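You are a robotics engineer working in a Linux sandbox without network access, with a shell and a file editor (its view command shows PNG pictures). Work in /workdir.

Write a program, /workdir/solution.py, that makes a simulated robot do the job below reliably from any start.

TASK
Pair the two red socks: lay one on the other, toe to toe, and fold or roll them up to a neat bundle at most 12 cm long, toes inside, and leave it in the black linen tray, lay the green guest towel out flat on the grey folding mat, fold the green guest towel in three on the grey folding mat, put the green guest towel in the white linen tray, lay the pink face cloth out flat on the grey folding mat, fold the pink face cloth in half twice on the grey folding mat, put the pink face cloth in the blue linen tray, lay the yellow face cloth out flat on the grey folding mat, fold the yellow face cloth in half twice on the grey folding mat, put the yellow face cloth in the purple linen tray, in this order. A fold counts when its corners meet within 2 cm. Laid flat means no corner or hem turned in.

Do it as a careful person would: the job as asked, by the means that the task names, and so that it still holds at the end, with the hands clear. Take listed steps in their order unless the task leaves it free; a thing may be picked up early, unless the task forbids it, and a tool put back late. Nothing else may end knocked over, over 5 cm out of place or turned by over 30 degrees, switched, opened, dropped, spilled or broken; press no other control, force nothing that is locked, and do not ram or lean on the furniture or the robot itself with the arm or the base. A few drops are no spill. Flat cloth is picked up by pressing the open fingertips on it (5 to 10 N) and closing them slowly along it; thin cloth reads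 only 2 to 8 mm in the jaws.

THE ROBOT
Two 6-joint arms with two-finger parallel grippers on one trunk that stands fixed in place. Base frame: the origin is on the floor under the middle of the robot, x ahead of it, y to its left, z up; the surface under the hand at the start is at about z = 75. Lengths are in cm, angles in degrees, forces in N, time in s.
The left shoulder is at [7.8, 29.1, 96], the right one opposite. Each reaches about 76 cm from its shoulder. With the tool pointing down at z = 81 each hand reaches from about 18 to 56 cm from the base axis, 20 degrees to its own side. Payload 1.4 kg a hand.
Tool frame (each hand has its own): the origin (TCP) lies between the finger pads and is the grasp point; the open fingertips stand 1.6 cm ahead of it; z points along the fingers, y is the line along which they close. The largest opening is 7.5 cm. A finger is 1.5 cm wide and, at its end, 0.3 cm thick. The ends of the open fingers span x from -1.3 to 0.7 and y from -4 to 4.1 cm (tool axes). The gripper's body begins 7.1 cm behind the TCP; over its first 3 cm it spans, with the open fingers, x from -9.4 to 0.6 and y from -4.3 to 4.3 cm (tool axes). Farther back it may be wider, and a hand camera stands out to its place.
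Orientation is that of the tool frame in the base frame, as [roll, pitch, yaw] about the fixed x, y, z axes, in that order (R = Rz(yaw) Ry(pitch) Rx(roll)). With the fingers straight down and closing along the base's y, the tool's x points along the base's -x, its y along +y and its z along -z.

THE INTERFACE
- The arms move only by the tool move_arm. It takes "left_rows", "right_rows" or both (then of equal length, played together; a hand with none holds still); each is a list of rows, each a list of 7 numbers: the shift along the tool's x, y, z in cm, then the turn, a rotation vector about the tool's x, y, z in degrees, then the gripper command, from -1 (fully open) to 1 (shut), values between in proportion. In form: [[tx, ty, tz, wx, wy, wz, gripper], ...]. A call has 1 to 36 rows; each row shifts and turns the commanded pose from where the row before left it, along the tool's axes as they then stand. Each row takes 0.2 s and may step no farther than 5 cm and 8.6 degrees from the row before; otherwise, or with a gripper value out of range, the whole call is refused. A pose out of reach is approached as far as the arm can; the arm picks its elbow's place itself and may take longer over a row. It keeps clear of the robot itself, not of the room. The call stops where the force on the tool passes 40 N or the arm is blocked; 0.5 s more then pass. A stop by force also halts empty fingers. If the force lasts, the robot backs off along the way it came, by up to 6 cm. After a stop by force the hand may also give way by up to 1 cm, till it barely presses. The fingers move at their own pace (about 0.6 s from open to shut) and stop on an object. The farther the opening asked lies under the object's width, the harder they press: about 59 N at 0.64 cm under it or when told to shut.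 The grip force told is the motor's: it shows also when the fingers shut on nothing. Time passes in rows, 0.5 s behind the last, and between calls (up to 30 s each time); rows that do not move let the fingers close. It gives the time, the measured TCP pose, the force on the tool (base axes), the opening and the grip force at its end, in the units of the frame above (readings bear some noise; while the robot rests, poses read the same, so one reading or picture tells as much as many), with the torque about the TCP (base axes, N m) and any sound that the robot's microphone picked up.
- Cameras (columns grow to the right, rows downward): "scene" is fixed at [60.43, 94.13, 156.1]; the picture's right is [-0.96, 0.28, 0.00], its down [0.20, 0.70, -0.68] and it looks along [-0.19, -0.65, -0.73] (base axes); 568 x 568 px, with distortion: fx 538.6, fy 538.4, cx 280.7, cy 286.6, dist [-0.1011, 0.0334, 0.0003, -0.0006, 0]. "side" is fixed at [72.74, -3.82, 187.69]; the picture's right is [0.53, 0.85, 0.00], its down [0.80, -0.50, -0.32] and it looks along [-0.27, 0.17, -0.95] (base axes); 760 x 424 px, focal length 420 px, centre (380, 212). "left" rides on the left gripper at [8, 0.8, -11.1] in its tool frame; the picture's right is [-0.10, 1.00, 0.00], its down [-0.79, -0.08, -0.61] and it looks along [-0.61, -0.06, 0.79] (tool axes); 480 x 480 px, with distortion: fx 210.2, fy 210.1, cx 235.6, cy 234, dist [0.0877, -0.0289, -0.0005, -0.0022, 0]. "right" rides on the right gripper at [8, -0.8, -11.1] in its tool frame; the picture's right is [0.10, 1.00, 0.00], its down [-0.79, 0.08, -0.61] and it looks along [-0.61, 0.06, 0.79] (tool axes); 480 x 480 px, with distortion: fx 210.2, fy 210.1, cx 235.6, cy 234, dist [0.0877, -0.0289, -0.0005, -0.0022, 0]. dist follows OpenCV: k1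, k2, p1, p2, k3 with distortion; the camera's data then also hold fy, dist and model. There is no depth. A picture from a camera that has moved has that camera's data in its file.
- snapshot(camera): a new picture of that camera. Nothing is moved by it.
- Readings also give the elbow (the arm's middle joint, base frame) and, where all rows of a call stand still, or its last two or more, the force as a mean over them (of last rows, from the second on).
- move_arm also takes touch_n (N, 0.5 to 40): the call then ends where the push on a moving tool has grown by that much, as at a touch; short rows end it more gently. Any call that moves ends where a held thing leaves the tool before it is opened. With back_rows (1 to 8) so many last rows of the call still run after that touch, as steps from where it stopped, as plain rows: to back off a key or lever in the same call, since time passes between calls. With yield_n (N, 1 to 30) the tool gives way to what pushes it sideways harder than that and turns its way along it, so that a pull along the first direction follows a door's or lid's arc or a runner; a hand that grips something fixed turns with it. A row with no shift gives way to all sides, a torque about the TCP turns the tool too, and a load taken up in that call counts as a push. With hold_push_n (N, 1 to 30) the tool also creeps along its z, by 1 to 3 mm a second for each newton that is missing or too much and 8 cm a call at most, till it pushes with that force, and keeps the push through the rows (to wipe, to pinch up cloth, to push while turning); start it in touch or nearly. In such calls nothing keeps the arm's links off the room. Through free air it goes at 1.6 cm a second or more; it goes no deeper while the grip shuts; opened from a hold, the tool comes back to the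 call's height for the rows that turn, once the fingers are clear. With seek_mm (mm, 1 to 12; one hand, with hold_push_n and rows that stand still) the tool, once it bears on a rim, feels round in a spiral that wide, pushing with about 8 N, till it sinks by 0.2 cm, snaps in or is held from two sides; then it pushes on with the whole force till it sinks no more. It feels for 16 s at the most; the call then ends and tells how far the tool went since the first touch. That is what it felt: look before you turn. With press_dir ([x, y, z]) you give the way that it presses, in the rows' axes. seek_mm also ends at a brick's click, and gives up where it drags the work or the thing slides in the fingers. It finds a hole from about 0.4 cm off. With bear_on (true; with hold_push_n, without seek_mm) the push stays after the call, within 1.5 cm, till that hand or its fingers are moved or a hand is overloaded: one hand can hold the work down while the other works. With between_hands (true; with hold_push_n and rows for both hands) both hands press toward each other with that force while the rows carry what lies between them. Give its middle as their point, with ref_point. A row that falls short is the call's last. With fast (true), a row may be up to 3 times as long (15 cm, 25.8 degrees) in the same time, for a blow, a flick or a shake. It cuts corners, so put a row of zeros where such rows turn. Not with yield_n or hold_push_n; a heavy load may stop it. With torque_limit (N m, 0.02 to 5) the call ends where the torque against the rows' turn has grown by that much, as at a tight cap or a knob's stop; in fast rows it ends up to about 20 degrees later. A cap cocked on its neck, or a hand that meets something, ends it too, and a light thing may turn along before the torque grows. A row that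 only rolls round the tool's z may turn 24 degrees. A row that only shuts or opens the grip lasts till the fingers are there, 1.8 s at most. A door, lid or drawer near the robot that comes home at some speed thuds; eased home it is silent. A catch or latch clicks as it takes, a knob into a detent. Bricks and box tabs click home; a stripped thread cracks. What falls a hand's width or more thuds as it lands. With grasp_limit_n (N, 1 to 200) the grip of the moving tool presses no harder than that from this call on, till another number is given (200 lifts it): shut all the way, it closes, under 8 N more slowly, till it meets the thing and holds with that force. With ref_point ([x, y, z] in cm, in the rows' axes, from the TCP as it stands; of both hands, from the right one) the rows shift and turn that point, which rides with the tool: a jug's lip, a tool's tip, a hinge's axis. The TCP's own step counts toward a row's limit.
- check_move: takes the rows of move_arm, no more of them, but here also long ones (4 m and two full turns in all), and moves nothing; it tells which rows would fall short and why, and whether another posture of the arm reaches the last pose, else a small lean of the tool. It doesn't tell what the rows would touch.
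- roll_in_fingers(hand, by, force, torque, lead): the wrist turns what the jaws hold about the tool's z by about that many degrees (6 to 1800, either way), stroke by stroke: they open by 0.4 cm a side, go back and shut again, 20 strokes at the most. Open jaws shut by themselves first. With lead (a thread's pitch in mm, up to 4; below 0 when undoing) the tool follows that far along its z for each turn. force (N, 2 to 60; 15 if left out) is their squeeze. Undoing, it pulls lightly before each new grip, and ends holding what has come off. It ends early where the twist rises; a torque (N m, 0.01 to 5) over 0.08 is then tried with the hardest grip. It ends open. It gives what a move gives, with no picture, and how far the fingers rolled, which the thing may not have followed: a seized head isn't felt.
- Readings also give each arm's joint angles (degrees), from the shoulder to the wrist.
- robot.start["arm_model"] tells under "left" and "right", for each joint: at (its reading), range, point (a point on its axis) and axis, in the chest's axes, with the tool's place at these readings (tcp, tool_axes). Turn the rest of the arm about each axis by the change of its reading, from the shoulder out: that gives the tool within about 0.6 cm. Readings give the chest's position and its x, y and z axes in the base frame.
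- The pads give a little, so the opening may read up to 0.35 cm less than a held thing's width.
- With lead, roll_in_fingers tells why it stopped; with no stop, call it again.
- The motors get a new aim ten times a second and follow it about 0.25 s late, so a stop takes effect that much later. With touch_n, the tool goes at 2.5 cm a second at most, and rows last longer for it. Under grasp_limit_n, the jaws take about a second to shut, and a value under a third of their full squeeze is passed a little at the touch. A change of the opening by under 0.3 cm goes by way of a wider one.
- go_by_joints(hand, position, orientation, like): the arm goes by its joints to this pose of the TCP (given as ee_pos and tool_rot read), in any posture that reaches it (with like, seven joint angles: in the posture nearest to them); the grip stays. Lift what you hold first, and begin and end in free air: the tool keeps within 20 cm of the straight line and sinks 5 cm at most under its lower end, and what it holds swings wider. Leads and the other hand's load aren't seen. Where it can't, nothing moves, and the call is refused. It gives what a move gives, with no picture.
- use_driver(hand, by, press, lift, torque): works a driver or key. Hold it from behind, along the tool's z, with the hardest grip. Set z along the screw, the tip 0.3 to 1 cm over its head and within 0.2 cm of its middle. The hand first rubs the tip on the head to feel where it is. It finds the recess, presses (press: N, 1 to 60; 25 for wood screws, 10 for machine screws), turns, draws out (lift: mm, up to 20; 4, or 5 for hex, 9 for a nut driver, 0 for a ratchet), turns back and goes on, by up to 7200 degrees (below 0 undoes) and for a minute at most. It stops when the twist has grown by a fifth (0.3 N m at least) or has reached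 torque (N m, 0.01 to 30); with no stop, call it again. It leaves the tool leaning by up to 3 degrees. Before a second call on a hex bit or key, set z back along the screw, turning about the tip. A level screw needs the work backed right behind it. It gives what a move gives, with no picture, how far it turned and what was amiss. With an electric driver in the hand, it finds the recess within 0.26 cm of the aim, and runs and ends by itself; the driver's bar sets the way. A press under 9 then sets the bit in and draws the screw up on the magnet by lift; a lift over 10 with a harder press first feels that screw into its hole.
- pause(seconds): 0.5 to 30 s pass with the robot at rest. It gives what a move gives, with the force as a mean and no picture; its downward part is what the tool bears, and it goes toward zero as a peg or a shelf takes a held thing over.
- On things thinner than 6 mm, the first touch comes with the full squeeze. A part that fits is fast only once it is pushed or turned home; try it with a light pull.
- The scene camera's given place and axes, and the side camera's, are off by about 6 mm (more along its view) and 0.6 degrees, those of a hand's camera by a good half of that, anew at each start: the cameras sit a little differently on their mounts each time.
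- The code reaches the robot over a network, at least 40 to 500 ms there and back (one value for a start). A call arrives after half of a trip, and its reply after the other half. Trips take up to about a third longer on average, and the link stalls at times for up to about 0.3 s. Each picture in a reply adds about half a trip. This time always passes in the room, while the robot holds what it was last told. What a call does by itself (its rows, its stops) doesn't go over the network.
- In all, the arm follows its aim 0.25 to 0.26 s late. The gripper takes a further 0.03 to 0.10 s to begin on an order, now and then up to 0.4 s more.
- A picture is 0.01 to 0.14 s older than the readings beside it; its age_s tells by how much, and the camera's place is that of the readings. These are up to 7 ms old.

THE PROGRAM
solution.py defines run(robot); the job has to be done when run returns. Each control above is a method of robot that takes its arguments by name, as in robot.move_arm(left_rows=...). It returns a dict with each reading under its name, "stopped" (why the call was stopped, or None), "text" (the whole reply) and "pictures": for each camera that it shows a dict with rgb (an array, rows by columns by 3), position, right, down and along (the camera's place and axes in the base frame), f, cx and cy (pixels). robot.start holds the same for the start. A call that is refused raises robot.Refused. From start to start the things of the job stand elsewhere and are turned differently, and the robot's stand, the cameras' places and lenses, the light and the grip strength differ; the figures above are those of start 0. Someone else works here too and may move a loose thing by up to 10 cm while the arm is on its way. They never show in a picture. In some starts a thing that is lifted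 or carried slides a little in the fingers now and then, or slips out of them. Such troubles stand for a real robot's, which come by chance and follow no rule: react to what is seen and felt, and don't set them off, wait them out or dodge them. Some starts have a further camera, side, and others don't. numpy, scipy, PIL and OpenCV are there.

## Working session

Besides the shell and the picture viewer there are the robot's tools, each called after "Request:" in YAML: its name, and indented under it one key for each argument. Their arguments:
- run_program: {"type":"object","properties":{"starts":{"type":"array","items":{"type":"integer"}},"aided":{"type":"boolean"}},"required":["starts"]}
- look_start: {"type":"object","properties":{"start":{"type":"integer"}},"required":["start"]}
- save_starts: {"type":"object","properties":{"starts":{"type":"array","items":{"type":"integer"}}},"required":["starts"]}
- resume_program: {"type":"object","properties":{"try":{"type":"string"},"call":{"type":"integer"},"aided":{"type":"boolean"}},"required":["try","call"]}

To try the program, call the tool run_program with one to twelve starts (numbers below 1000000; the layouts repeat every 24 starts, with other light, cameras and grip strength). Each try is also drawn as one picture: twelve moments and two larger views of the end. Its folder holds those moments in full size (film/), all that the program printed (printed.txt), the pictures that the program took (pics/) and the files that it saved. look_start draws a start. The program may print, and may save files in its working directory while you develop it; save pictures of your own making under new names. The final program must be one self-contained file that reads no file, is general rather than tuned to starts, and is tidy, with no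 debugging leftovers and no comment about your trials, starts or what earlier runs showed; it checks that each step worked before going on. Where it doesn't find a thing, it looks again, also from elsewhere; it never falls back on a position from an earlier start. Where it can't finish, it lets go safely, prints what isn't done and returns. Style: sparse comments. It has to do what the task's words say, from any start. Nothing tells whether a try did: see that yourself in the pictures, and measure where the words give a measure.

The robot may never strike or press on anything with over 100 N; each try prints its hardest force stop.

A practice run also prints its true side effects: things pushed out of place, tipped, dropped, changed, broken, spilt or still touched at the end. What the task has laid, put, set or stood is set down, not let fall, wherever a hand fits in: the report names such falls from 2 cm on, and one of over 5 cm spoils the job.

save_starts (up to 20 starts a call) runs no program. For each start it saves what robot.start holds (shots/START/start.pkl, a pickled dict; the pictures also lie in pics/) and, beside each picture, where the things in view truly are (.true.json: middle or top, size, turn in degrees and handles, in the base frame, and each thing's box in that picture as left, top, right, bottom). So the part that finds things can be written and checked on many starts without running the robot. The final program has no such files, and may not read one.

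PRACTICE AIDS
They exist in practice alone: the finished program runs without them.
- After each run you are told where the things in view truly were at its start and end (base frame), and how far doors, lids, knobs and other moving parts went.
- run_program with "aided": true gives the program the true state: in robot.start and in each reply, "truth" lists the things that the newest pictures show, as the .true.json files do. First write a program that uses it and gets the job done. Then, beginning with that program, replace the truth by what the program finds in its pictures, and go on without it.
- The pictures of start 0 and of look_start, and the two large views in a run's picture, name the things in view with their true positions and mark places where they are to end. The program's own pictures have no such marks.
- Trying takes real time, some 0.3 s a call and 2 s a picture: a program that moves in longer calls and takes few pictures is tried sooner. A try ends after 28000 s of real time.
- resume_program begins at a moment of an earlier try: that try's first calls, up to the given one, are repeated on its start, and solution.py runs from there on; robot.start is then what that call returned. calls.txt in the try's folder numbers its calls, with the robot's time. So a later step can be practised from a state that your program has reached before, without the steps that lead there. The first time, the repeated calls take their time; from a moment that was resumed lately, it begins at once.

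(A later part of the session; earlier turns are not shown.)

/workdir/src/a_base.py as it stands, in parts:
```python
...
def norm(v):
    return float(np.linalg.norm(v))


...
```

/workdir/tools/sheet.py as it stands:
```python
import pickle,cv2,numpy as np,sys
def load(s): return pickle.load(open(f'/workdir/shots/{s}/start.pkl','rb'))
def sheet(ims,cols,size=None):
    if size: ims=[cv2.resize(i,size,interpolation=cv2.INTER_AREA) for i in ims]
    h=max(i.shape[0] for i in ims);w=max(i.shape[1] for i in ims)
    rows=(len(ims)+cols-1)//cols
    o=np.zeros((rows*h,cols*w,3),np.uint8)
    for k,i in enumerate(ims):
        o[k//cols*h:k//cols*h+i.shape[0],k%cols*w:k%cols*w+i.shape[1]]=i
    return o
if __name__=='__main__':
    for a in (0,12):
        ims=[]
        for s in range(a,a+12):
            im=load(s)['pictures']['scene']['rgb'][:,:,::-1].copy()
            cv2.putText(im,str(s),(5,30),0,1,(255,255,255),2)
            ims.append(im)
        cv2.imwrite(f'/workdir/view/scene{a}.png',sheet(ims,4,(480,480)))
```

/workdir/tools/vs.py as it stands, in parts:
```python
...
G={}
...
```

```bash
cd /workdir; cat src/g_cloth.py src/dev.py
```

```text
# ---------------------------------------------------------------- laying out and folding

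CORNER_BITE = 3.0  # from a corner's tip to the inner finger


class Linen:
    def __init__(self, colour, kind, size, tray):
        self.colour, self.name, self.size, self.tray = colour, f"{colour} {kind}", size, tray
        self.diagonal = math.hypot(*size)


def spaced(points, step=7.0):
    """The polyline after its first point, with no leg longer than `step`."""
    return [p for a, b in zip(points, points[1:]) for p in np.linspace(a, b, math.ceil(norm(b - a) / step + 1e-6) + 1)[1:]]


def off_square(corners, size):
    """How far a quad's sides and diagonals are from those of a rectangle of that size."""
    s = sides(corners)
    s = np.roll(s, 1) if (s[0] + s[2] < s[1] + s[3]) == (size[0] > size[1]) else s
    return max(np.abs(s - np.tile(size, 2)).max(), abs(norm(corners[0] - corners[2]) - norm(corners[1] - corners[3])) / 2)


class Folder(Hands):
    """Lays linen out on the mat and folds it."""

    def on_mat(self, x, y):
        return self.world.x[:2] + toward(self.world.x[2]) * x + toward(self.world.x[2] + 90) * y

    def overhang(self, pts):
        rel = (pts - self.world.x[:2]) @ rot([0, 0, self.world.x[2]])[:2, :2]
        return (np.abs(rel) - np.array(MAT_SIZE) / 2).max(-1)

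    def lies_flat(self, linen, outline):
        quad = outline.quad()
        self.robot.say("flat?", sides(quad), outline.misfit(quad), off_square(quad, linen.size), self.overhang(quad).max())  #DEV
        return outline.misfit(quad) < 1.0 and off_square(quad, linen.size) < 1.8 and self.overhang(quad).max() < 2.0

    def rate(self, linen, outline, known):
        """The outline's corners, each with its chance of being one of the cloth's own."""
        corners = outline.corners()
        for c in corners:
            c.chance = 0.05 + 0.6 * math.exp(-((c.angle - 85) / 25) ** 2 - (c.blunt / 1.0) ** 2)
        self.robot.oracle(linen, outline, corners, known)  #DEV
        return corners

    def pair_spots(self, left, right):
        """Spots for two corners, with the turn that brings each to lie outward when the cloth is laid."""
        spots, turn = {}, wrap(self.world.x[2] + 90 - heading(left.point - right.point))
        for h, c in zip(HANDS, (left, right)):
            out = wrap(SIDE[h] * (c.out + turn) - 90) + 90
            twist = SIDE[h] * ((125 if out > 60 else -55) - out)
            spots[h] = Spot(c.point - CORNER_BITE * toward(c.out), c.out, 40, ends=self.on_mat(0, 12 * SIDE[h]), turn=turn + twist)
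        return spots

    def next_hold(self, linen, outline, corners):
        """The spots, for one hand or two, that promise to open the cloth most."""
        long, short = linen.size
        options = []
        for i, a in enumerate(corners):
            spot = Spot(a.point - CORNER_BITE * toward(a.out), a.out, 60)
            worth = 0.12 * a.chance + 0.001 * norm(a.point - outline.centre)
            options += [(worth, {h: spot}) for h in HANDS]
            for b in corners[:i]:
                d = norm(a.point - b.point)
                on_edge = outline.distance(np.linspace(a.point, b.point, 12)).max() < 2.5
                worth = 0.3 if d > long + 1.5 else 1.0 if d > long - 4 and on_edge else 0.45 if d > short + 1.5 else 0.35
                if long > short and d < short + 1.5:
                    worth = 0.05 if on_edge and d > short - 4 else 0.2
                if d > 12:
                    options += [(worth * a.chance * b.chance, self.pair_spots(*pair)) for pair in ((a, b), (b, a))]
        best = (0.0, None)
        for worth, spots in sorted(options, key=lambda o: -o[0]):
            if worth <= best[0]:
                break
            cost = self.plan_pinch(spots)[0]
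            if len(spots) == 2:
                cost += (wrap(heading(spots["left"].point - spots["right"].point) - 90) / 70) ** 2
            if cost < BLOCKED:
                best = max(best, (worth / (1 + 0.08 * cost), spots), key=lambda o: o[0])
        return best[1]

    def drape(self, linen):
        """Lets the cloth hang from one hand and lays it down trailing. Returns where its two ends should be."""
        (hand, grip), best = next(iter(self.held.items())), (1e9,)
        for way in range(0, 360, 15):
            for share in (1.0, 0.85, 0.7):
                for x in (-3, 0, 3):
                    for y in (-8, -4, 0, 4, 8):
                        half = toward(way) * share * (linen.diagonal - 2) / 2
                        ends = self.on_mat(x, y) + np.array([-half, half])
                        own = np.linalg.norm(ends - arm_base(hand), axis=1)
                        both = np.linalg.norm(ends[np.argsort(-ends[:, 1])] - [arm_base(h) for h in HANDS], axis=1)
                        beyond = np.r_[self.overhang(ends) + 1, own - 55, 24 - own, both - 52, 23 - ends[:, 0]]
                        cost = (np.maximum(beyond, 0).sum() + 14 * (1 - share) + 3 * toward(way)[0] ** 2 + abs(x) / 3
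                                + norm(ends[0] - grip.tip[:2]) / 40)
                        best = min(best, (cost, way, ends), key=lambda o: o[0])
        _, way, (tail, head) = best
        yaw = heading(-perp(grip.axes[:2, 1]))
        facing = heading(head - arm_base(hand)) + wrap(way + 90 - heading(head - arm_base(hand)), 180)
        top = at(tail - 2 * toward(way), MAT_Z + linen.diagonal - 1)
        up = spaced([grip.tip, at(grip.tip + 0.2 * (top - grip.tip), MAT_Z + 18), top])
        down = spaced([top, at(head - 2 * toward(way), MAT_Z + 2.5), at(head, MAT_Z + 1.2)])
        frames = [grip.turned(t * wrap(facing - yaw)) for t in np.linspace(0, 1, len(up) + 1)[1:]]
        self.carry({hand: list(zip(up + down, frames + frames[-1:] * len(down)))}, 4.5)
        self.let_go([hand])
        return [head + 2 * toward(way), tail]

    def spread(self, linen, spots):
        """Lifts the cloth with both hands, draws it taut and lays it down toward the robot. Returns the held corners."""
        tips, depth = np.array([self.held[h].tip for h in HANDS]), linen.size[1]
        span, angle = norm(tips[0] - tips[1]) - 1.0, heading(tips[0] - tips[1])
        ahead, turn = at(toward(self.world.x[2]), 0), wrap(self.world.x[2] + 90 - angle)
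        room = (MAT_SIZE[1] - linen.size[0]) / 2 - 1.5
        end = at(self.on_mat(3.5 - depth / 2, np.clip(-self.world.x[1], -room, room)), MAT_Z + 0.9)
        top = end + ahead * (depth + 0.5) + UP * (depth - 0.5)

        def stops(middles, spans, shares):
            spans, shares = (np.broadcast_to(a, len(middles)) for a in (spans, shares))
            return {h: [(m + at(toward(angle + t * turn), 0) * s * SIDE[h] / 2,
                         self.held[h].turned(t * (spots[h].turn + spots[h].out - self.held[h].out)))
                        for m, s, t in zip(middles, spans, shares)] for h in HANDS}

        start = tips.mean(0)
        up = spaced([start, start + 4 * UP, at(start + 0.3 * (top - start), MAT_Z + 16), top], 6)
        self.carry(stops(up, span, np.linspace(0, 1, len(up))), 4.5)
        if self.holding(HANDS):
            why = self.carry(stops([top] * 3, np.linspace(span, linen.diagonal - 2, 4)[1:], 1), 1.0, touch_n=5.0)
            span = norm(self.tip("left") - self.tip("right"))
            self.robot.say("taut", why, span, self.force("left"), self.force("right"), self.gap("left"), self.gap("right"))  #DEV
            self.robot.truth_say(linen.name)  #DEV
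            span -= 1.2
        down = [top] + spaced([top, end + 3 * ahead + 1.5 * UP, end], 6)
        self.carry(stops(down, span, 1), 3.5)
        known = [self.tip(h)[:2] + toward(self.world.x[2] + 125 * SIDE[h]) * 2 for h in HANDS if self.holding([h])]
        self.let_go(HANDS)
        return known

    def lay_out(self, linen, outline=None):
        """Brings the linen flat onto the mat and returns its outline."""
        known = []
        for _ in range(self.robot.P.get("rounds", 14)):
            if outline is None:
                outline = self.survey(linen.colour, self.world.mat(shrink=3) if known else None)[0]
            self.robot.truth_say(linen.name)  #DEV
            if self.lies_flat(linen, outline):
                return outline
            spots = self.next_hold(linen, outline, self.rate(linen, outline, known))
            if not spots:
                raise Failed(f"can't reach the {linen.name}")
            self.robot.say("hold", *[x for h, s in spots.items() for x in (h, s.point, s.out, s.turn)])  #DEV
            if self.pinch(linen.colour, outline, spots):
                known, outline = self.spread(linen, spots) if len(spots) == 2 else self.drape(linen), None
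            else:
                outline = self.survey(linen.colour, outline.pts)[0]
        raise Failed(f"the {linen.name} won't lie flat")

    def turn_over(self, colour, outline, spots, height, arc=0.55, tilt=0.0, push=7.0):
        """Pinches the spots and takes each along an arc to where it ends, `height` over the mat."""
        if not self.pinch(colour, outline, spots, push=push):
            return False
        paths = {}
        for h, spot in spots.items():
            grip, end = self.held[h], at(spot.ends, MAT_Z + height)
            way = unit(end - grip.tip)[:2]
            paths[h] = [(grip.tip + (end - grip.tip) * (1 - math.cos(t)) / 2 + UP * arc * norm(end - grip.tip) / 2 * math.sin(t),
                         tipped(-way, tilt * max(0.0, -math.cos(t))) @ grip.turned(t / math.pi * (spot.turn + spot.out - grip.out)))
                        for t in np.linspace(0, math.pi, 10)[1:]]
        why = self.carry(paths, 2.5)
        held = self.holding(spots)
        self.robot.say("over", *[x for h in spots for x in (self.tip(h) - paths[h][-1][0], self.force(h), self.gap(h))])  #DEV
        self.robot.extra_look(spots)  #DEV
        self.let_go(spots, self.robot.P.get("let", 3.0))
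        return held and not why

    def fold_plans(self, quad, k, share, bite, opening, over, two):
        """Ways to fold side k of the quad over by that share of its depth, as (cost, spots)."""
        a, b, c, d = np.roll(quad, -k, 0)
        inward, plans = perp(unit(b - a)), []

        def spot(t):
            edge, goal = a + t * (b - a), d + t * (c - d)
            return Spot(edge + bite * inward, heading(-inward), 12, opening, edge + share * (goal - edge) - (bite - over) * inward)

        t = 2.0 / norm(b - a)
        for spots in ([dict(zip(hands, (spot(t), spot(1 - t)))) for hands in (HANDS, HANDS[::-1])] if two
                      else [{h: spot(0.5)} for h in HANDS]):
            cost, plan = self.plan_pinch(spots)
            cost += self.route({h: [(at(s.ends, MAT_Z + 1), tool_frame(heading(-perp(plan[h][1][:2, 1]))))] for h, s in spots.items()})[0]
            plans.append((cost, spots))
        return plans

    def stow_plan(self, quad, ks, tray, bite, opening):
        """How to take the folded linen by one of the sides ks and which way to lay it into the tray."""
        plans = []
        for k in ks:
            a, b, c, d = np.roll(quad, -k, 0)
            inward, depth = perp(unit(b - a)), norm(c + d - a - b) / 2
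            for way in tray.ways(norm(b - a)):
                for h in HANDS:
                    end = tray.centre + toward(way) * (depth / 2 - bite)
                    for flip in (0, 180):
                        spot = Spot((a + b) / 2 + bite * inward, heading(-inward), 12, opening, end, wrap(way + flip - heading(-inward)))
                        cost, plan = self.plan_pinch({h: spot})
                        R = tool_frame(heading(-perp(plan[h][1][:2, 1])) + spot.turn)
                        cost += 2 * self.route({h: [(at(end, MAT_Z + 1.5), R)]})[0] + abs(spot.turn) / 180 + flip / 180
                        plans.append((cost, {h: spot}, way, depth))
        return min(plans, key=lambda p: p[0])

    def lay_in(self, spots, way, depth, bite, height=1.5):
        """Carries what hangs from the hand over to its spot's end and lays it down trailing."""
        (h, spot), = spots.items()
        grip, hang, ahead = self.held[h], depth - bite, at(toward(way), 0)
        end, turn = at(spot.ends, MAT_Z + height), spot.turn + spot.out - grip.out
        foot, back = at(end - ahead * (hang - 0.5), MAT_Z), at(toward(grip.out + 180), 0)
        top = MAT_Z + hang + 5.0
        up = [grip.tip + back * hang * 0.8 * (1 - math.cos(t)) + UP * hang * math.sin(t) for t in (0.4, 0.8, 1.2)]
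        over = spaced([up[-1], at(grip.tip + 0.8 * hang * back, top), at(foot + ahead, top)])
        down = [foot + ahead * 1.0 + UP * (hang + 0.5)] + [
            foot + (end - foot) * math.sin(t) * 0.5 + (end - foot) * t / math.pi + UP * hang * (0.5 * math.cos(t) + 0.5 - t / math.pi)
            for t in np.linspace(0, math.pi / 2, 6)[1:]]
        frames = [grip.turned(t * turn) for t in np.r_[[0] * len(up), np.linspace(0, 1, len(over)), [1] * len(down)]]
        poses = self.route({h: list(zip(up + over + down, frames))})[1][h]
        self.go({h: poses[:-len(down)]}, 3.5)
        self.robot.extra_look(spots, "scene")  #DEV
        self.go({h: poses[-len(down):]}, 2.0)
        self.robot.say("in", self.tip(h) - end, self.force(h), self.gap(h))  #DEV
        self.let_go([h], 2.0)


class Tray:
    def __init__(self, centre, yaw, size):
        self.centre, self.yaw, self.size = centre, yaw, size

    def ways(self, width):
        """The headings along which something this wide can be laid in."""
        return [self.yaw + 90 * k for k in range(4) if self.size[(k + 1) % 2] > width - 3]

    def corners(self, grow=0.0):
        return rectangle(self.centre, self.yaw, np.add(self.size, 2 * grow))
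import os, pickle, time, json, traceback
class TimeUp(BaseException): pass
class Tap:
    """dev only: records every call"""
    def __init__(self, robot, cap=1e9):
        self.r=robot; self.start=robot.start; self.Refused=robot.Refused; self.t0=time.time(); self.time=robot.start.get('time_s',0); self.cap=cap
        self.f=open('log.pkl','wb'); self.out=open('say.txt','w'); self.n=0; self.P={}
        self.no=int(os.getcwd().split('start')[-1].split('_')[0]); self.T={}; self.take(robot.start); self.k=0; self.rng=np.random.default_rng(self.no+int(self.t0)%1000*1000)
        self.use_oracle=False
    def take(self,r):
        k=0
        for t in r.get('truth',[]):
            n=t['name']
            if n=='red sock': n+=str(k); k+=1
            self.T[n]=t
    def __getattr__(self, name):
        def call(**kw):
            if time.time()-self.t0>self.cap: raise TimeUp()
            r=getattr(self.r,name)(**kw); self.n+=1
            self.take(r)
            if 'time_s' in r: self.time=r['time_s']
            pickle.dump((name,kw,{k:v for k,v in r.items() if k!='pictures'},time.time()-self.t0),self.f); self.f.flush()
            if name=='move_arm':
                w=[l for l in r['text'].split('\n') if not l.startswith(('time_s','left_','right_','chest','left joints allow','right joints allow')) and 'changed by as much' not in l]
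                if w: self.say('   !',' | '.join(w)[:200])
            return r
        return call
    def say(self,*a):
        f=lambda x:np.round(x,2 if np.size(x)==1 else 1).tolist() if isinstance(x,(np.ndarray,float,np.floating)) else x
        print('[#%d %.0f/%.0f]'%(self.n,self.time,time.time()-self.t0),*[str(f(x)).replace(', ',',') for x in a],file=self.out,flush=True)
    def off(self):
        return at(self.rig.world.x[:2]-np.array(self.T['grey folding mat']['top'][:2]),0)
    def true(self,name,key='own_corners'): return np.array(self.T[name][key])+self.off()
    def truth_say(self,name):
        if name in self.T: self.say('   true',self.true(name),self.T[name]['lies_open'],self.T[name]['top_z'])
    def keep(self,tag,views,found=(),**more):
        self.k+=1; os.makedirs('v',exist_ok=True)
        vs=[]
        for view in views:
            d={k:v for k,v in view.__dict__.items() if k not in('ch','free')}; d['free']=np.packbits(view.free>0.5); d['cast']=self.rig.world.cast.get(view.name); vs.append(d)
        pickle.dump(dict(views=vs,mat=self.rig.world.x[:3].copy(),T=dict(self.T),n=self.n,pts=[o.pts for o in found],**more),open('v/%03d_%s.pkl'%(self.k,tag),'wb'))
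    def extra_look(self,hands,cam=None):
        if self.P.get('extra'):
            for h in ([cam] if cam else hands): self.keep('extra',[self.rig.look(h)])
    def oracle(self,linen,outline,corners,known):
        if linen.name not in self.T: return
        C=self.true(linen.name)[:,:2]
        pickle.dump((self.k,linen.colour,known),open('known.pkl','ab'))
        d=[np.linalg.norm(C-c.point,axis=1).min() for c in corners]
        self.say('   cand',[(round(c.chance,2),round(float(x),1)) for c,x in zip(corners,d) if c.chance>0.15 or x<2])
        if self.use_oracle:
            for c,x in zip(corners,d): c.chance=0.95 if x<1.3 else 0.5 if x<2.2 else 0.03
    def result(self,**kw):
        kw={k:(v.tolist() if isinstance(v,np.ndarray) else v) for k,v in kw.items()}; kw['k']=self.k; kw['no']=self.no; kw['n']=self.n
        print(json.dumps(kw,default=float),file=open('res.jsonl','a'))
    def pick(self,*a): return a[self.rng.integers(len(a))]
```

```bash
cd /workdir; cat src/x_e2.py src/x_map2.py; cat tools/fake.py tools/vs.py tools/sel.py; ls -la runs/008_start2 runs/008_start3
```

```text
LINENS=[Linen('green','guest towel',(40.0,25.0),'white'),Linen('pink','face cloth',(25.0,25.0),'blue'),Linen('yellow','face cloth',(25.0,25.0),'purple')]
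def true_tray(tap,n):
    t=tap.T[n]; return Tray(tap.true(n,'top')[:2],t['yaw'],t['size'])
def best(plans): return min(plans,key=lambda p:p[0])
def socks(tap,f):
    P=dict(bite=tap.pick(2.0,2.6),opening=tap.pick(3.4,4.2),folds=tap.pick(2,3),arc=tap.pick(0.6,0.9),lift=tap.pick('across','soft','edge'),swap=tap.pick(0,1))
    tap.say('SOCKS',P); bite,op=P['bite'],P['opening']
    T=lambda:np.array([np.r_[tap.true('red sock%d'%k),[tap.true('red sock%d'%k,'neck')]] for k in (0,1)])
    found=f.survey('red',f.world.mat(shrink=2)); S=sorted((Sock(o) for o in found[:2]),key=lambda s:s.bend[0])
    low,top=S[::-1] if P['swap'] else S
    tap.say('socks',[np.round([s.toe,s.bend,s.cuff],1).tolist() for s in S])
    spots={'left':Spot(top.cuff-bite*top.leg,heading(top.leg),25,op),'right':Spot(top.toe-(bite+.4)*top.foot,heading(top.foot),25,op)}
    ends={'left':low.cuff-bite*low.leg,'right':low.toe-(bite+.4)*low.foot}; turn={'left':wrap(heading(low.leg)-heading(top.leg)),'right':wrap(heading(low.foot)-heading(top.foot))}
    if not f.pinch('red',top.outline,spots): raise Failed('sock pinch')
    out=low.bend-(ends['left']+ends['right'])/2; sag=norm(out); out=at(unit(out),0)
    paths={}
    for h in HANDS:
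        g=f.held[h]; e=at(ends[h],MAT_Z+1.2)
        pts=spaced([g.tip,g.tip+out*2+UP*(sag+5),e+out*(sag+3)+UP*(sag+4),e+out*1.5+UP*0.8,e],5)
        paths[h]=[(p,g.turned(min(1,2*t)*(turn[h]+spots[h].out-g.out))) for p,t in zip(pts,np.linspace(0,1,len(pts)))]
    n=min(map(len,paths.values()))
    paths={h:[p[i] for i in np.round(np.linspace(0,len(p)-1,n)).astype(int)] for h,p in paths.items()}
    f.carry(paths,3.0); f.let_go(HANDS)
    o=f.survey('red',low.outline.pts)[0]; t=T(); tap.say('paired',o.area/low.outline.area,(t[1]-t[0])[:,:2]); tap.result(what='pair',T=t,**P)
    s=Sock(o)
    def one(o,spot,height,arc):
        spots=best([(f.plan_pinch({h:spot})[0]+norm(spot.ends-arm_base(h))/30,{h:spot}) for h in HANDS])[1]
        ok=f.turn_over('red',o,spots,height,arc); o=f.survey('red',o.pts,CLOTH_Z+0.8)[0]
        tap.say('sockfold',ok,sides(o.quad()),T(),tap.T['red sock0']['top_z'],tap.T['red sock1']['top_z']); tap.result(what='sockfold',T=T(),quad=o.quad(),**P); return o
    foot=norm(s.toe-s.bend); leg=s.leg; b=bite+0.6; turn=wrap(heading(leg)-heading(-s.foot))
    def ends_of(o):
        u=(o.cells-o.centre)@leg; return o.centre+leg*u.min(),o.centre+leg*u.max()
    if P['folds']==2:
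        o=one(o,Spot(s.toe-b*s.foot,heading(s.foot),25,op+.6,s.bend+leg*(foot-b-1),turn),1.5,P['arc'])
        a,c=ends_of(o); o=one(o,Spot(a+leg*3,heading(-leg),25,5.0,c-leg*2.5),2.6,P['arc']+.15)
    else:
        o=one(o,Spot(s.toe-b*s.foot,heading(s.foot),25,op+.6,s.bend+s.foot*(b-.5)),1.5,P['arc']+.1)
        L=((o.cells-s.bend)@s.foot).max(); a=s.bend+s.foot*L
        o=one(o,Spot(a-3*s.foot,heading(s.foot),25,5.0,s.bend+leg*(L-3),turn),2.2,P['arc']+.15)
        a,c=ends_of(o); o=one(o,Spot(c-leg*b,heading(leg),25,op+.6,a+leg*(b+.5)),3.2,P['arc']+.3)
    tray=true_tray(tap,'linen sock'); a,c=ends_of(o); L=norm(c-a)
    if P['lift']=='edge':
        e,d=(c,leg) if P['folds']==2 else (a,-leg); cands=[Spot(e-d*3.5,heading(d),25,5.5)]
    else: cands=[Spot(o.centre-perp(leg)*3.75,heading(perp(leg)),15,7.5)]
    h='left'; spot=cands[0]
    spots=best([(f.plan_pinch({h:spot})[0]+max(0,norm(tray.centre-arm_base(h))-55),{h:spot}) for h in HANDS])[1]; h,=spots
    if not f.pinch('red',o,spots,hover=6,grip=jaws(2.5) if P['lift']=='soft' else SHUT): raise Failed('bundle')
    g=f.held[h]; way=unit(tray.centre-arm_base(h)); far=norm(tray.centre-arm_base(h))
    end=at(tray.centre-way*(3.0 if P['lift']=='edge' else np.clip(far-64,0,2.5)),MAT_Z+2.0)
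    yaw=heading(-perp(g.axes[:2,1])); turn=wrap(heading(way)-yaw)
    pts=spaced([g.tip,g.tip+UP*12,at(end,MAT_Z+14),end])
    cost,poses=f.route({h:[(p,g.turned(turn*min(1,1.5*t))) for p,t in zip(pts,np.linspace(0,1,len(pts)))]})
    f.go(poses,3.5); tap.say('tray',cost,far,f.tip(h)-end,f.gap(h),f.force(h)); tap.keep('extra',[f.look(h)])
    f.let_go([h],4.0 if P['lift']=='edge' else 5.0,away=-way*2,rise=7)
    o=f.survey('red',tray.corners(),CLOTH_Z+1.2)[0]; tap.say('stowed',sides(o.quad()),o.centre-tray.centre,T()); tap.result(what='sockstow',T=T(),quad=o.quad(),**P)
def linen_job(tap,f,L):
    tap.say('LINEN',L.name)
    o=f.lay_out(L); q=o.quad(); C=lambda:tap.true(L.name)
    tap.result(what='flat',name=L.name,C=C(),quad=q)
    towel=L.size[0]>L.size[1]; last=None
    for step in range(2):
        P=dict(bite=tap.pick(1.6,2.2),opening=tap.pick(3.0,3.8),arc=tap.pick(0.45,0.7,0.95),tilt=tap.pick(0,0,30),two=tap.pick(0,0,1) if towel or step==0 else 0)
        s=sides(q)
        if towel: ks=[k for k in range(4) if abs(unit(q[(k+1)%4]-q[k])[0])>0.7]
        else: ks=list(range(4)) if step==0 else [k for k in range(4) if s[k]<s.mean()]
        if towel and step: ks=[k for k in ks if perp(unit(q[(k+1)%4]-q[k]))@last<0]
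        share=2/3 if towel and step==0 else 1.0
        for two in (P['two'],0):
            cost,spots,k=best([(c+tap.rng.uniform(0,1),sp,k) for k in ks for c,sp in f.fold_plans(q,k,share,P['bite']+0.4*step*(not towel),P['opening']+0.6*step*(not towel),0,two)])
            if cost<7: break
        P['two']=two; last=perp(unit(q[(k+1)%4]-q[k])); C0=C(); q0=q
        tap.say('FOLD',step,P,cost,list(spots),last)
        ok=f.turn_over(L.colour,o,spots,1.0+0.5*step,P['arc'],P['tilt'])
        o=f.survey(L.colour,o.pts,CLOTH_Z+0.3*(step+1))[0]; q=o.quad(); tap.truth_say(L.name); tap.say('folded',ok,sides(q),o.misfit(q))
        tap.result(what='fold',name=L.name,step=step,C0=C0,C=C(),q0=q0,quad=q,side=k,way=last,ok=ok,misfit=o.misfit(q),top=tap.T[L.name]['top_z'],**P)
    tray=true_tray(tap,{'white':'linen towel','blue':'linen pink','purple':'linen yellow'}[L.tray])
    P=dict(bite=tap.pick(2.0,2.8),opening=tap.pick(4.0,5.0),mode=tap.pick('open','open','crease'))
    ks=[k for k in range(4) if perp(unit(q[(k+1)%4]-q[k]))@last*(1 if P['mode']=='crease' else -1)>0.7]
    cost,spots,way,depth=f.stow_plan(q,ks,tray,P['bite'],P['opening'])
    if cost>7: P['mode']='any'; cost,spots,way,depth=f.stow_plan(q,range(4),tray,P['bite'],P['opening'])
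    tap.say('STOW',P,cost,list(spots),way,depth); C0=C()
    if not f.pinch(L.colour,o,spots): raise Failed('stow pinch')
    f.lay_in(spots,way,depth,P['bite'])
    o=f.survey(L.colour,tray.corners(),CLOTH_Z+0.7)[0]; q=o.quad(); tap.truth_say(L.name); tap.say('stowed',sides(q),o.centre-tray.centre)
    tap.result(what='stow',name=L.name,C0=C0,C=C(),quad=q,tray=tray.centre,way=way,**P)
def setup(robot,cap):
    tap=Tap(robot,cap); f=Folder(tap); tap.rig=f; d=robot.start
    f.world.find_mat(f.mask_arms(View('scene',d['pictures']['scene'])))
    for c in ('scene','left','right'): f.view_of(c,d['pictures'][c],tips=c in HANDS)
    return tap,f
def run(robot):
    tap,f=setup(robot,CAP); tap.use_oracle=True; tap.P.update(extra=1,rounds=7)
    k=tap.no%3
    try:
        for job in [lambda:socks(tap,f)]+[lambda L=L:linen_job(tap,f,L) for L in LINENS[k:]+LINENS[:k]]:
            try: job()
            except Exception:
                tap.say(traceback.format_exc()[-500:]); f.let_go(HANDS)
    except (Exception,TimeUp): tap.say(traceback.format_exc()[-700:])
CAP=1500
def run(robot):
    tap=Tap(robot); rig=Rig(tap); rng=np.random.default_rng(tap.no); out=[]
    def ok(h,p,R): return rig.room(h,p[None],R[None])[0][0]>0.3
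    def rand_pose(h,tip):
        for _ in range(25):
            R=tipped(unit(tip[:2]-arm_base(h)),rng.uniform(-10,40))@tool_frame(heading(tip[:2]-arm_base(h))+rng.uniform(-110,110),rng.normal(0,8))
            p=tip-R[:,2]*1.6
            if ok(h,p,R): return p,R
    t0=time.time()
    while len(out)<700 and time.time()-t0<330:
        a=HANDS[rng.integers(2)]; b=other(a); z=rng.choice([75.5,75.5,80,86,98])
        if rng.random()<0.75: y=rng.uniform(-25,32)*SIDE[a]; ta=vec(rng.uniform(38,60),y,z); tb=vec(rng.uniform(21,ta[0]-14),y+SIDE[a]*rng.uniform(0,16),z)
        else: ta=vec(rng.uniform(22,50),rng.uniform(-20,20),z); tb=ta+vec(rng.uniform(-12,12),-SIDE[a]*rng.uniform(2,10),0)
        A,B=rand_pose(a,ta),rand_pose(b,tb)
        if not A or not B: continue
        B0=rand_pose(b,tb+vec(0,SIDE[b]*26,0))
        if not B0: continue
        sw=lambda h,u,v,n:[forward(h,inverse(h,*u)*(1-t)+inverse(h,*v)*t)[:2] for t in np.linspace(0,1,n+1)[1:]]
        Q={a:sw(a,rig.aim(a),parked(a),3)+sw(a,parked(a),A,9)+[A]*23,b:sw(b,rig.aim(b),parked(b),3)+sw(b,parked(b),B0,9)+sw(b,B0,B,23)}
        g=arm_gap(*[forward(h,inverse(h,*Q[h][-1]))[2] for h in HANDS])
        if g>4: continue
        rows={}
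        for h in HANDS:
            p,R=rig.command[h]; rows[h+'_rows']=[]
            for p2,R2 in Q[h]:
                rows[h+'_rows'].append([float(v) for v in (*(R.T@(p2-p)),*rotvec(R.T@R2),-1.0)]); p,R=p2,R2
        try: r=robot.check_move(**rows)
        except robot.Refused as e: tap.say(str(e)); continue
        out.append((Q,r['text']))
    pickle.dump(out,open('map.pkl','wb'))
"""dry run of solution.py against a kinematic stand-in with paper-like cloth, to catch crashes"""
import sys,os,json,pickle,time,numpy as np,cv2
from scipy.spatial.transform import Rotation
s=int(sys.argv[1]); G={}
os.system(f'rm -rf /tmp/dry_start{s}'); os.makedirs(f'/tmp/dry_start{s}',exist_ok=True); os.chdir(f'/tmp/dry_start{s}')
exec(open('/workdir/solution.py').read(),G)
H=G['HANDS']; unit=G['unit']; toward=G['toward']
def rgb(t,g=130): t=G['TINTS'][t] if isinstance(t,str) else t; return [min(255,(g+4)*np.exp(t[0])-4),g,min(255,(g+4)*np.exp(t[1])-4)]
def fill(poly):
    lo=poly.min(0)-1; m=np.zeros((400,400),np.uint8); cv2.fillPoly(m,[np.round((poly-lo)/0.15).astype(np.int32)],1)
    return np.argwhere(m)[:,::-1]*0.15+lo
class Fake:
    class Refused(Exception): pass
    def __init__(self):
        self.start=d=pickle.load(open(f'/workdir/shots/{s}/start.pkl','rb'))
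        self.T=T=json.load(open(f'/workdir/shots/{s}/pics/000_scene.true.json'))['things']
        self.P={h:(np.array(d[h+'_ee_pos']),Rotation.from_euler('xyz',d[h+'_tool_rot'],degrees=True).as_matrix()) for h in H}; self.t=0; self.d=dict(d)
        self.C=[]; self.hold={}; self.rays={}
        for t in T:
            if 'own_corners' not in t: continue
            oc=np.array(t['own_corners'])[:,:2]; c=np.array(t['corners'])[:,:2]
            if 'sock' in t['name']:
                n=np.array(t['neck'][:2]); toe=oc[0]; f=unit(oc[1]-oc[0]); w=np.array([f[1],-f[0]])
                poly=np.array([toe+w*2,toe+f*3+w*4,oc[1],oc[2],oc[3],n,toe+f*2-w*1.5])
            else: poly=cv2.convexHull(oc.astype(np.float32))[:,0].astype(float)
            self.C.append(dict(t=t,pts=np.r_[oc,fill(poly)],col=t['name'].split()[0]))
        self.mat=[t for t in T if 'mat' in t['name']][0]
        for n in d['pictures']: d['pictures'][n]=self.render(n)
        d['truth']=self.truth()
    def truth(self):
        for c in self.C: c['t']['own_corners']=np.c_[c['pts'][:4],[75.6]*4].tolist()
        return json.loads(json.dumps(self.T))
    def tip(self,h): p,R=self.P[h]; return (p+1.6*R[:,2])
    def move_arm(self,**kw):
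        r=dict(self.d); r['text']='time_s'; r['pictures']={}; r['stopped']=None; rel={}
        for h in H:
            for row in kw.get(h+'_rows',[]):
                p,R=self.P[h]; k=3 if kw.get('fast') else 1
                assert np.linalg.norm(row[:3])<=5*k and np.linalg.norm(row[3:6])<=8.6*k and -1<=row[6]<=1
                p=p+R@row[:3]; R=R@G['rot'](row[3:6]); self.P[h]=p,R; tp=self.tip(h)
                if row[6]>0.3 and h not in self.hold and tp[2]<77:
                    d=[np.linalg.norm(c['pts']-tp[:2],axis=1).min() for c in self.C]; ks=[k for k in range(len(d)) if d[k]<1]
                    if ks: self.hold[h]=(ks,tp,G['heading'](R[:2,1]))
                if row[6]<0.3 and h in self.hold: rel[h]=self.hold.pop(h)+(tp,G['heading'](R[:2,1]))
                r[h+'_finger_gap']=max(0.3*(h in self.hold),(1-row[6])*3.75)
                q=G['inverse'](h,p,R); sl=np.minimum(q-G['LIMITS'][:,0],G['LIMITS'][:,1]-q).min()
                if sl<-4: print('slack',h,sl.round(),p.round(0),self.t)
            p,R=self.P[h]; r[h+'_ee_pos']=p; r[h+'_tool_rot']=Rotation.from_matrix(R).as_euler('xyz',degrees=True)
        if rel: self.release(list(rel.values()))
        self.t+=0.8+0.2*max(len(v) for k,v in kw.items() if k.endswith('_rows') and isinstance(v,list)); r['time_s']=self.t; self.d=r; r['truth']=self.truth()
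        return r
    def release(self,rel):
        a=np.mean([x[1][:2] for x in rel],0); b=np.mean([x[3][:2] for x in rel],0)
        for k in rel[0][0]:
            c=self.C[k]; P=c['pts']
            if np.linalg.norm(b-a)<0.7 and len(rel)==1: continue
            if c['col']!='red' and not c.get('flat'):
                if len(rel)==2: c['flat']=1; q=G['rectangle'](np.array([35.5,self.mat['top'][1]]),3,(25,40 if c['col']=='green' else 25))
                else: m=np.array(self.mat['top'][:2]); q=np.array([m+[0,-15],m+[8,0],m+[0,15],m+[-6,1]])
                c['pts']=np.r_[q,fill(q)]
            elif np.linalg.norm(P-b,axis=1).min()<2:
                u=unit(b-a); t=(P-(a+b)/2)@u; c['pts']=P-2*np.minimum(t,0)[:,None]*u
            else:
                th=rel[0][4]-rel[0][2]; c['pts']=(P-a)@G['rot']([0,0,th])[:2,:2].T+b
    def render(self,camera):
        p=dict(self.start['pictures'][camera])
        if camera in self.P:
            p0=np.array(self.start[camera+'_ee_pos']); R0=Rotation.from_euler('xyz',self.start[camera+'_tool_rot'],degrees=True).as_matrix(); q,R=self.P[camera]; D=R@R0.T
            p['position']=q+D@(p['position']-p0)
            for k in ('right','down','along'): p[k]=D@p[k]
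        v=G['View'](camera,p); h,w=p['rgb'].shape[:2]
        if camera not in self.rays: self.rays[camera]=v.ideal(np.indices((w,h)).T.reshape(-1,2))
        d=self.rays[camera]@v.R.T; xy=(v.pos+d*((75.4-v.pos[2])/np.minimum(d[:,2],-1e-3))[:,None])[:,:2]
        tex=np.zeros((1200,700,3),np.uint8); tex[:]=rgb('wood'); pix=lambda x:np.round((x-[-10,-100])/0.16).astype(np.int32)
        cv2.fillPoly(tex,[pix(G['rectangle'](np.array(self.mat['top'][:2]),self.mat['yaw'],self.mat['size']))],rgb('grey'))
        for t in self.T:
            if t['name'].startswith('linen'):
                col={'sock':rgb('grey',25),'towel':rgb('grey',220),'pink':rgb('blue'),'yellow':rgb('purple',90)}[t['name'].split()[1]]
                cv2.fillPoly(tex,[pix(G['rectangle'](np.array(t['top'][:2]),t['yaw'],np.array(t['size'])+0.6))],col)
        for c in self.C:
            m=np.zeros(tex.shape[:2],np.uint8); q=np.clip(pix(c['pts']),0,[699,1199]); m[q[:,1],q[:,0]]=1
            tex[cv2.morphologyEx(m,cv2.MORPH_CLOSE,np.ones((3,3),np.uint8))>0]=rgb(c['col'],70 if c['col']=='red' else 130)
        p['rgb']=cv2.remap(tex,((xy-[-10,-100])/0.16).reshape(h,w,2).astype(np.float32),None,cv2.INTER_LINEAR)
        return p
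    def snapshot(self,camera):
        self.t+=0.4
        return {'pictures':{camera:self.render(camera)},'text':'','truth':self.truth(),'time_s':self.t}
if __name__=='__main__':
    G['View'].fingertips=lambda self,g:g
    t0=time.process_time(); G['run'](Fake()); print(open('say.txt').read()[-int(sys.argv[2]) if len(sys.argv)>2 else -600:]); print('cpu',time.process_time()-t0)
"""vs.py COLS SIZE globs...: sheet of kept views; TOP=half (cm) draws them from above around the outline"""
import pickle,glob,sys,cv2,numpy as np,os
sys.path.insert(0,'/workdir/tools')
from sheet import sheet
G={}
exec(''.join(open(f'/workdir/src/{n}.py').read()+'\n' for n in 'a_base b_view c_world d_rig e_see'.split()),G)
def lv(f): return pickle.load(open(f,'rb'))
def mkview(d):
    v=G['View'](d['name'],dict(rgb=d['rgb'],position=d['pos'],right=d['R'][:,0],down=d['R'][:,1],along=d['R'][:,2],f=d['K'][0,0],fy=d['K'][1,1],cx=d['K'][0,2],cy=d['K'][1,2],dist=d['dist']))
    v.free=np.unpackbits(d['free'])[:v.free.size].reshape(v.free.shape).astype(np.float32)
    if d.get('cast') is not None: v.ch[...,:2]-=d['cast']
    return v
def top(views,centre,half,size,z=75.7):
    g=np.indices((size,size)).transpose(1,2,0)*(2*half/(size-1)); grid=G['raised'](centre+half-g,z)
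    out=np.zeros((size,size,3),np.uint8); best=np.zeros((size,size))
    for v in views:
        uv=v.project(grid); w=(G['sample'](np.ones_like(v.free),uv)>0.99)*(0.01+(G['sample'](v.free,uv)>0.99))*(v.K[0,0]*(v.pos[2]-z)/((grid-v.pos)**2).sum(-1))
        im=cv2.remap(v.rgb,uv.astype(np.float32),None,cv2.INTER_CUBIC); m=w>best; out[m]=im[m][:,::-1]; best=np.maximum(best,w)
    return out,lambda p:tuple(np.round((centre+half-np.array(p)[:2])[::-1]*(size-1)/(2*half)).astype(int).tolist())
def pic(f,size=None,half=None):
    d=lv(f)
    if half and d['pts']:
        P=np.concatenate(d['pts']); c=(P.max(0)+P.min(0))/2
        im,px=top([mkview(v) for v in d['views']],c,half,size)
        if os.environ.get('GAM'): im=(255*(im/255.)**0.6).astype(np.uint8)
        col=os.path.basename(f)[4:-4]
        if 'grey folding mat' in d['T'] and not os.environ.get('PLAIN'):
            off=d['mat'][:2]-np.array(d['T']['grey folding mat']['top'][:2])
            for n,t in d['T'].items():
                if n.startswith(col) and 'own_corners' in t:
                    for k,p in enumerate(t['own_corners']): cv2.circle(im,px(np.array(p[:2])+off),3,[(255,0,0),(0,0,0),(255,255,255),(255,0,255)][k],1)
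    else:
        im=d['views'][0]['rgb'][:,:,::-1].copy()
        if d['views'][0]['name']!='scene': im=im[::-1,::-1].copy()
        if size: im=cv2.resize(im,(size,size),interpolation=cv2.INTER_AREA)
    cv2.putText(im,f.split('/')[-3].split('_start')[-1]+' '+os.path.basename(f)[:-4]+' #%d'%d['n'],(4,14),0,0.45,(0,255,255),1)
    return im
if __name__=='__main__':
    fs=[f for p in sys.argv[3:] for f in sorted(glob.glob('/workdir/runs/'+p+('' if p.endswith('.pkl') else '.pkl')))]
    cv2.imwrite('/workdir/view/a.png',sheet([pic(f,int(sys.argv[2]),float(os.environ.get('TOP',0))) for f in fs],int(sys.argv[1]))); print(len(fs))
import sys,glob,os,pickle,cv2
sys.path.insert(0,'/workdir/tools')
from vs import *
fs=[f for s in sys.argv[4:] for f in sorted(glob.glob(f'/workdir/runs/{s}/v/*.pkl')) if f.split('_')[-1][:-4] in('green','pink','yellow')]
cv2.imwrite('/workdir/view/a.png',sheet([pic(f,int(sys.argv[2]),float(sys.argv[3])) for f in fs],int(sys.argv[1]))); print(len(fs))
runs/008_start2:
total 2516
drwxr-xr-x  4 agent agent    4096 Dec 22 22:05 .
drwxr-xr-x 37 agent agent    4096 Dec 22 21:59 ..
-rw-r--r--  1 agent agent    4582 Jan  1  1970 calls.txt
drwxr-xr-x  2 agent agent    4096 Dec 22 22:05 film
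-rw-r--r--  1 agent agent  800527 Jan  1  1970 film.png
-rw-r--r--  1 agent agent       0 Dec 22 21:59 log.pkl
-rw-r--r--  1 agent agent 1711334 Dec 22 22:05 map.pkl
drwxr-xr-x  2 agent agent    4096 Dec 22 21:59 pics
-rw-r--r--  1 agent agent       0 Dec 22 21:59 printed.txt
-rw-r--r--  1 agent agent       0 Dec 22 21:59 say.txt
-rw-r--r--  1 agent agent   33388 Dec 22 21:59 solution.py

runs/008_start3:
total 2308
drwxr-xr-x  4 agent agent    4096 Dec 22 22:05 .
drwxr-xr-x 37 agent agent    4096 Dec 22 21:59 ..
-rw-r--r--  1 agent agent    4002 Jan  1  1970 calls.txt
drwxr-xr-x  2 agent agent    4096 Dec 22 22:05 film
-rw-r--r--  1 agent agent  804221 Jan  1  1970 film.png
-rw-r--r--  1 agent agent       0 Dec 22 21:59 log.pkl
-rw-r--r--  1 agent agent 1496634 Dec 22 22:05 map.pkl
drwxr-xr-x  2 agent agent    4096 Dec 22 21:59 pics
-rw-r--r--  1 agent agent       0 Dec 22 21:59 printed.txt
-rw-r--r--  1 agent agent       0 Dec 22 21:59 say.txt
-rw-r--r--  1 agent agent   33388 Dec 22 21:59 solution.py
```

```bash
cd /workdir; export OMP_NUM_THREADS=1 OPENBLAS_NUM_THREADS=1; cat > /tmp/m1.py <<'E'
import pickle,re,sys,collections,numpy as np
sys.path.insert(0,'/workdir/tools')
from vs import G
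D=[]
for f in ['runs/008_start2/map.pkl','runs/008_start3/map.pkl']:
    D+=pickle.load(open(f,'rb'))
print(len(D))
for Q,t in D[:8]: print(t[:600].replace('\n',' | ')); print()
c=collections.Counter(re.sub(r'[\d.]+','N',m) for Q,t in D for m in re.findall(r'row \d+: ([^;)]*)',t))
print(c.most_common(20))
E
python3 /tmp/m1.py
```

```text
403
left hand would fall short: row 13 (row 13: the arm would meet the other arm; short by 0.6 cm and 2.0 degrees; another posture of the arm reaches the last pose) | right hand would fall short: row 12, 13 (row 12: the arm would meet the other arm; short by 2.3 cm and 4.0 degrees; no clear posture reaches the last pose from here; it does with the tool turned by [28.0, -3.0, 11.0] degrees about the base axes)

left hand would fall short: row 24, 25, 26, 27, 28, 29, 30, 31, 32, 33, 34, 35 (row 24: the arm would meet the other arm; short by 0.4 cm and 1.0 degrees; another posture of the arm reaches the last pose)

left hand would fall short: row 33, 34, 35 (row 33: the arm would meet the other arm; short by 1.4 cm and 5.0 degrees; another posture of the arm reaches the last pose)

right hand would fall short: row 24, 25, 26, 27, 28, 29, 30, 31, 32, 33, 34, 35 (row 24: the arm would meet the other arm; short by 0.7 cm and 2.0 degrees; no clear posture reaches the last pose from here; it does with the tool turned by [6.0, -14.0, 1.0] degrees about the base axes)

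every row is in reach

left hand would fall short: row 27, 28, 29, 30, 31, 32, 33, 34, 35 (row 27: the arm would meet the other arm; short by 0.4 cm and 1.0 degrees; another posture of the arm reaches the last pose)

left hand would fall short: row 35 (row 35: the arm would meet the other arm; short by 0.9 cm and 1.0 degrees; another posture of the arm reaches the last pose)

every row is in reach

[('the arm would meet the other arm', 260), ("the arm would meet the robot's body", 6)]
```

```bash
cd /workdir; export OMP_NUM_THREADS=1 OPENBLAS_NUM_THREADS=1; cat > /tmp/m2.py <<'E'
import pickle,re,sys,collections,numpy as np
sys.path.insert(0,'/workdir/tools')
from vs import G
H=G['HANDS']
D=[]
for f in ['runs/008_start2/map.pkl','runs/008_start3/map.pkl']:
    D+=pickle.load(open(f,'rb'))
S=[]  # (qL,qR,label,id,row)
for i,(Q,t) in enumerate(D):
    first=99; kind=None
    for m in re.finditer(r'\(row (\d+): ([^;)]*)',t):
        r=int(m.group(1))
        if r<first: first,kind=r,m.group(2)
    if 'would fall short' in t and first==99:
        first=min(int(x) for x in re.findall(r'short: row (\d+)',t)); kind='?'
    q={h:G['inverse'](h,np.array([p for p,R in Q[h]]),np.array([R for p,R in Q[h]])) for h in H}
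    for r in range(3,35):
        if r+1<first: S.append((q['left'][r],q['right'][r],0,i,r))
        elif r+1==first and 'other' in kind: S.append((q['left'][r],q['right'][r],1,i,r))
qL=np.array([s[0] for s in S]); qR=np.array([s[1] for s in S]); y=np.array([s[2] for s in S])
pickle.dump((qL,qR,y,np.array([s[3:] for s in S])),open('/tmp/armdata.pkl','wb'))
a,b=G['forward']('left',qL)[2],G['forward']('right',qR)[2]
g=G['arm_gap'](a,b)
print(len(y),y.sum())
print('pos',np.percentile(g[y==1],[0,5,25,50,75,90,95,100]).round(1))
print('neg',np.percentile(g[y==0],[0,.5,1,2,5,10,25]).round(1))
d=np.linalg.norm(a[:,:,None]-b[:,None],axis=-1)-G['RADII'][:,None]-G['RADII']
c=collections.defaultdict(list)
for k in np.flatnonzero(y==1):
    i,j=np.unravel_index(d[k].argmin(),d[k].shape); c[tuple(sorted((int(i),int(j))))].append(round(float(g[k]),1))
for k,v in sorted(c.items()): print(k,sorted(v))
E
python3 /tmp/m2.py
```

```text
10550 252
pos [-8.2 -6.4 -4.8 -3.3 -1.5  0.6  1.7  3.8]
neg [-8.8 -6.  -5.4 -4.8 -3.5 -2.   1.2]
(0, 6) [-2.9]
(2, 3) [-4.4]
(2, 7) [-6.2]
(3, 4) [-2.8]
(3, 5) [-3.5]
(3, 6) [-5.1, -4.3, -2.9, -2.2]
(3, 7) [-6.0, -5.5, -4.5, -3.1, -2.9, -0.6]
(4, 6) [-5.1, -4.3, -3.6, -3.0, -2.3, -1.4, -1.0, -0.8, 0.8]
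(4, 7) [-6.1, -3.5, -2.9, -2.7, -0.9]
(4, 10) [-2.6, -2.5, -1.6]
(5, 6) [-6.0, -4.8, -4.6, -4.5, -3.8, -2.9, -2.7, -2.4, -1.9, -1.2]
(5, 7) [-6.2, -5.8, -5.4, -2.6, -2.4, -1.7, 0.2]
(5, 10) [-4.7, -2.8, -1.5]
(6, 6) [-8.2, -6.9, -6.6, -6.4, -6.3, -5.7, -4.5, -4.3, -4.2, -4.2, -4.1, -4.1, -3.9, -3.9, -3.2, -3.1, -2.9, -2.2, -1.9, -1.8, -0.9, -0.6, 0.0, 0.1]
(6, 7) [-7.5, -7.4, -6.9, -6.6, -6.5, -6.4, -6.4, -6.4, -6.4, -6.3, -6.2, -6.2, -6.0, -5.8, -5.7, -5.6, -5.6, -5.6, -5.6, -5.4, -5.1, -5.0, -5.0, -4.9, -4.9, -4.8, -4.7, -4.5, -4.2, -4.1, -4.0, -3.9, -3.8, -3.6, -3.4, -3.4, -3.4, -3.2, -3.1, -2.6, -2.3, -1.7, -1.5, -1.3, -1.2, -1.1, -0.5, -0.2, 0.5, 0.7, 1.3]
(6, 9) [-5.7, -4.1, -3.8, -3.4]
(6, 10) [-6.0, -5.7, -4.6, -4.3, -4.0, -3.2, -2.3, -0.0, 0.2]
(6, 11) [-2.8, -2.5, -2.5, -2.4, -1.7, -1.6, -0.2, -0.2, 0.2, 0.2]
(6, 14) [0.5, 2.5]
(6, 15) [1.7, 3.8]
(6, 16) [0.3, 1.2]
(6, 17) [-2.5, 1.9]
(7, 7) [-7.5, -7.5, -7.4, -6.3, -6.3, -6.2, -6.0, -5.9, -5.5, -5.4, -5.0, -4.9, -4.8, -4.2, -4.1, -4.0, -3.8, -3.8, -3.5, -3.2, -3.1, -3.0, -2.8, -2.7, -2.6, -2.2, -2.1, -2.0, -1.5, -0.9, -0.5, -0.4, 1.9]
(7, 8) [-4.4, -4.0]
(7, 9) [-5.6, -5.6, -4.9, -4.7, -4.5, -3.8, -1.8]
(7, 10) [-6.4, -4.7, -4.7, -4.5, -4.4, -4.4, -4.3, -4.1, -3.8, -3.7, -3.5, -2.9, -2.3, -2.1, -1.8, -0.6, -0.5, -0.1]
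(7, 11) [-3.8, -0.2, 0.6, 0.7, 3.4]
(7, 13) [1.6]
(7, 14) [1.4]
(7, 15) [1.6, 2.2]
(7, 17) [1.4, 2.4]
(8, 10) [-5.5, -4.7, -4.2, -3.9, -3.2, -3.1]
(9, 10) [-4.7]
(10, 10) [0.0, 0.5]
(11, 17) [0.2, 1.3, 1.5, 2.7]
(12, 13) [2.5]
(12, 14) [-3.3, -2.1]
(12, 15) [-2.7, 0.4, 1.4, 2.0, 2.6]
(12, 16) [0.4, 2.7]
```

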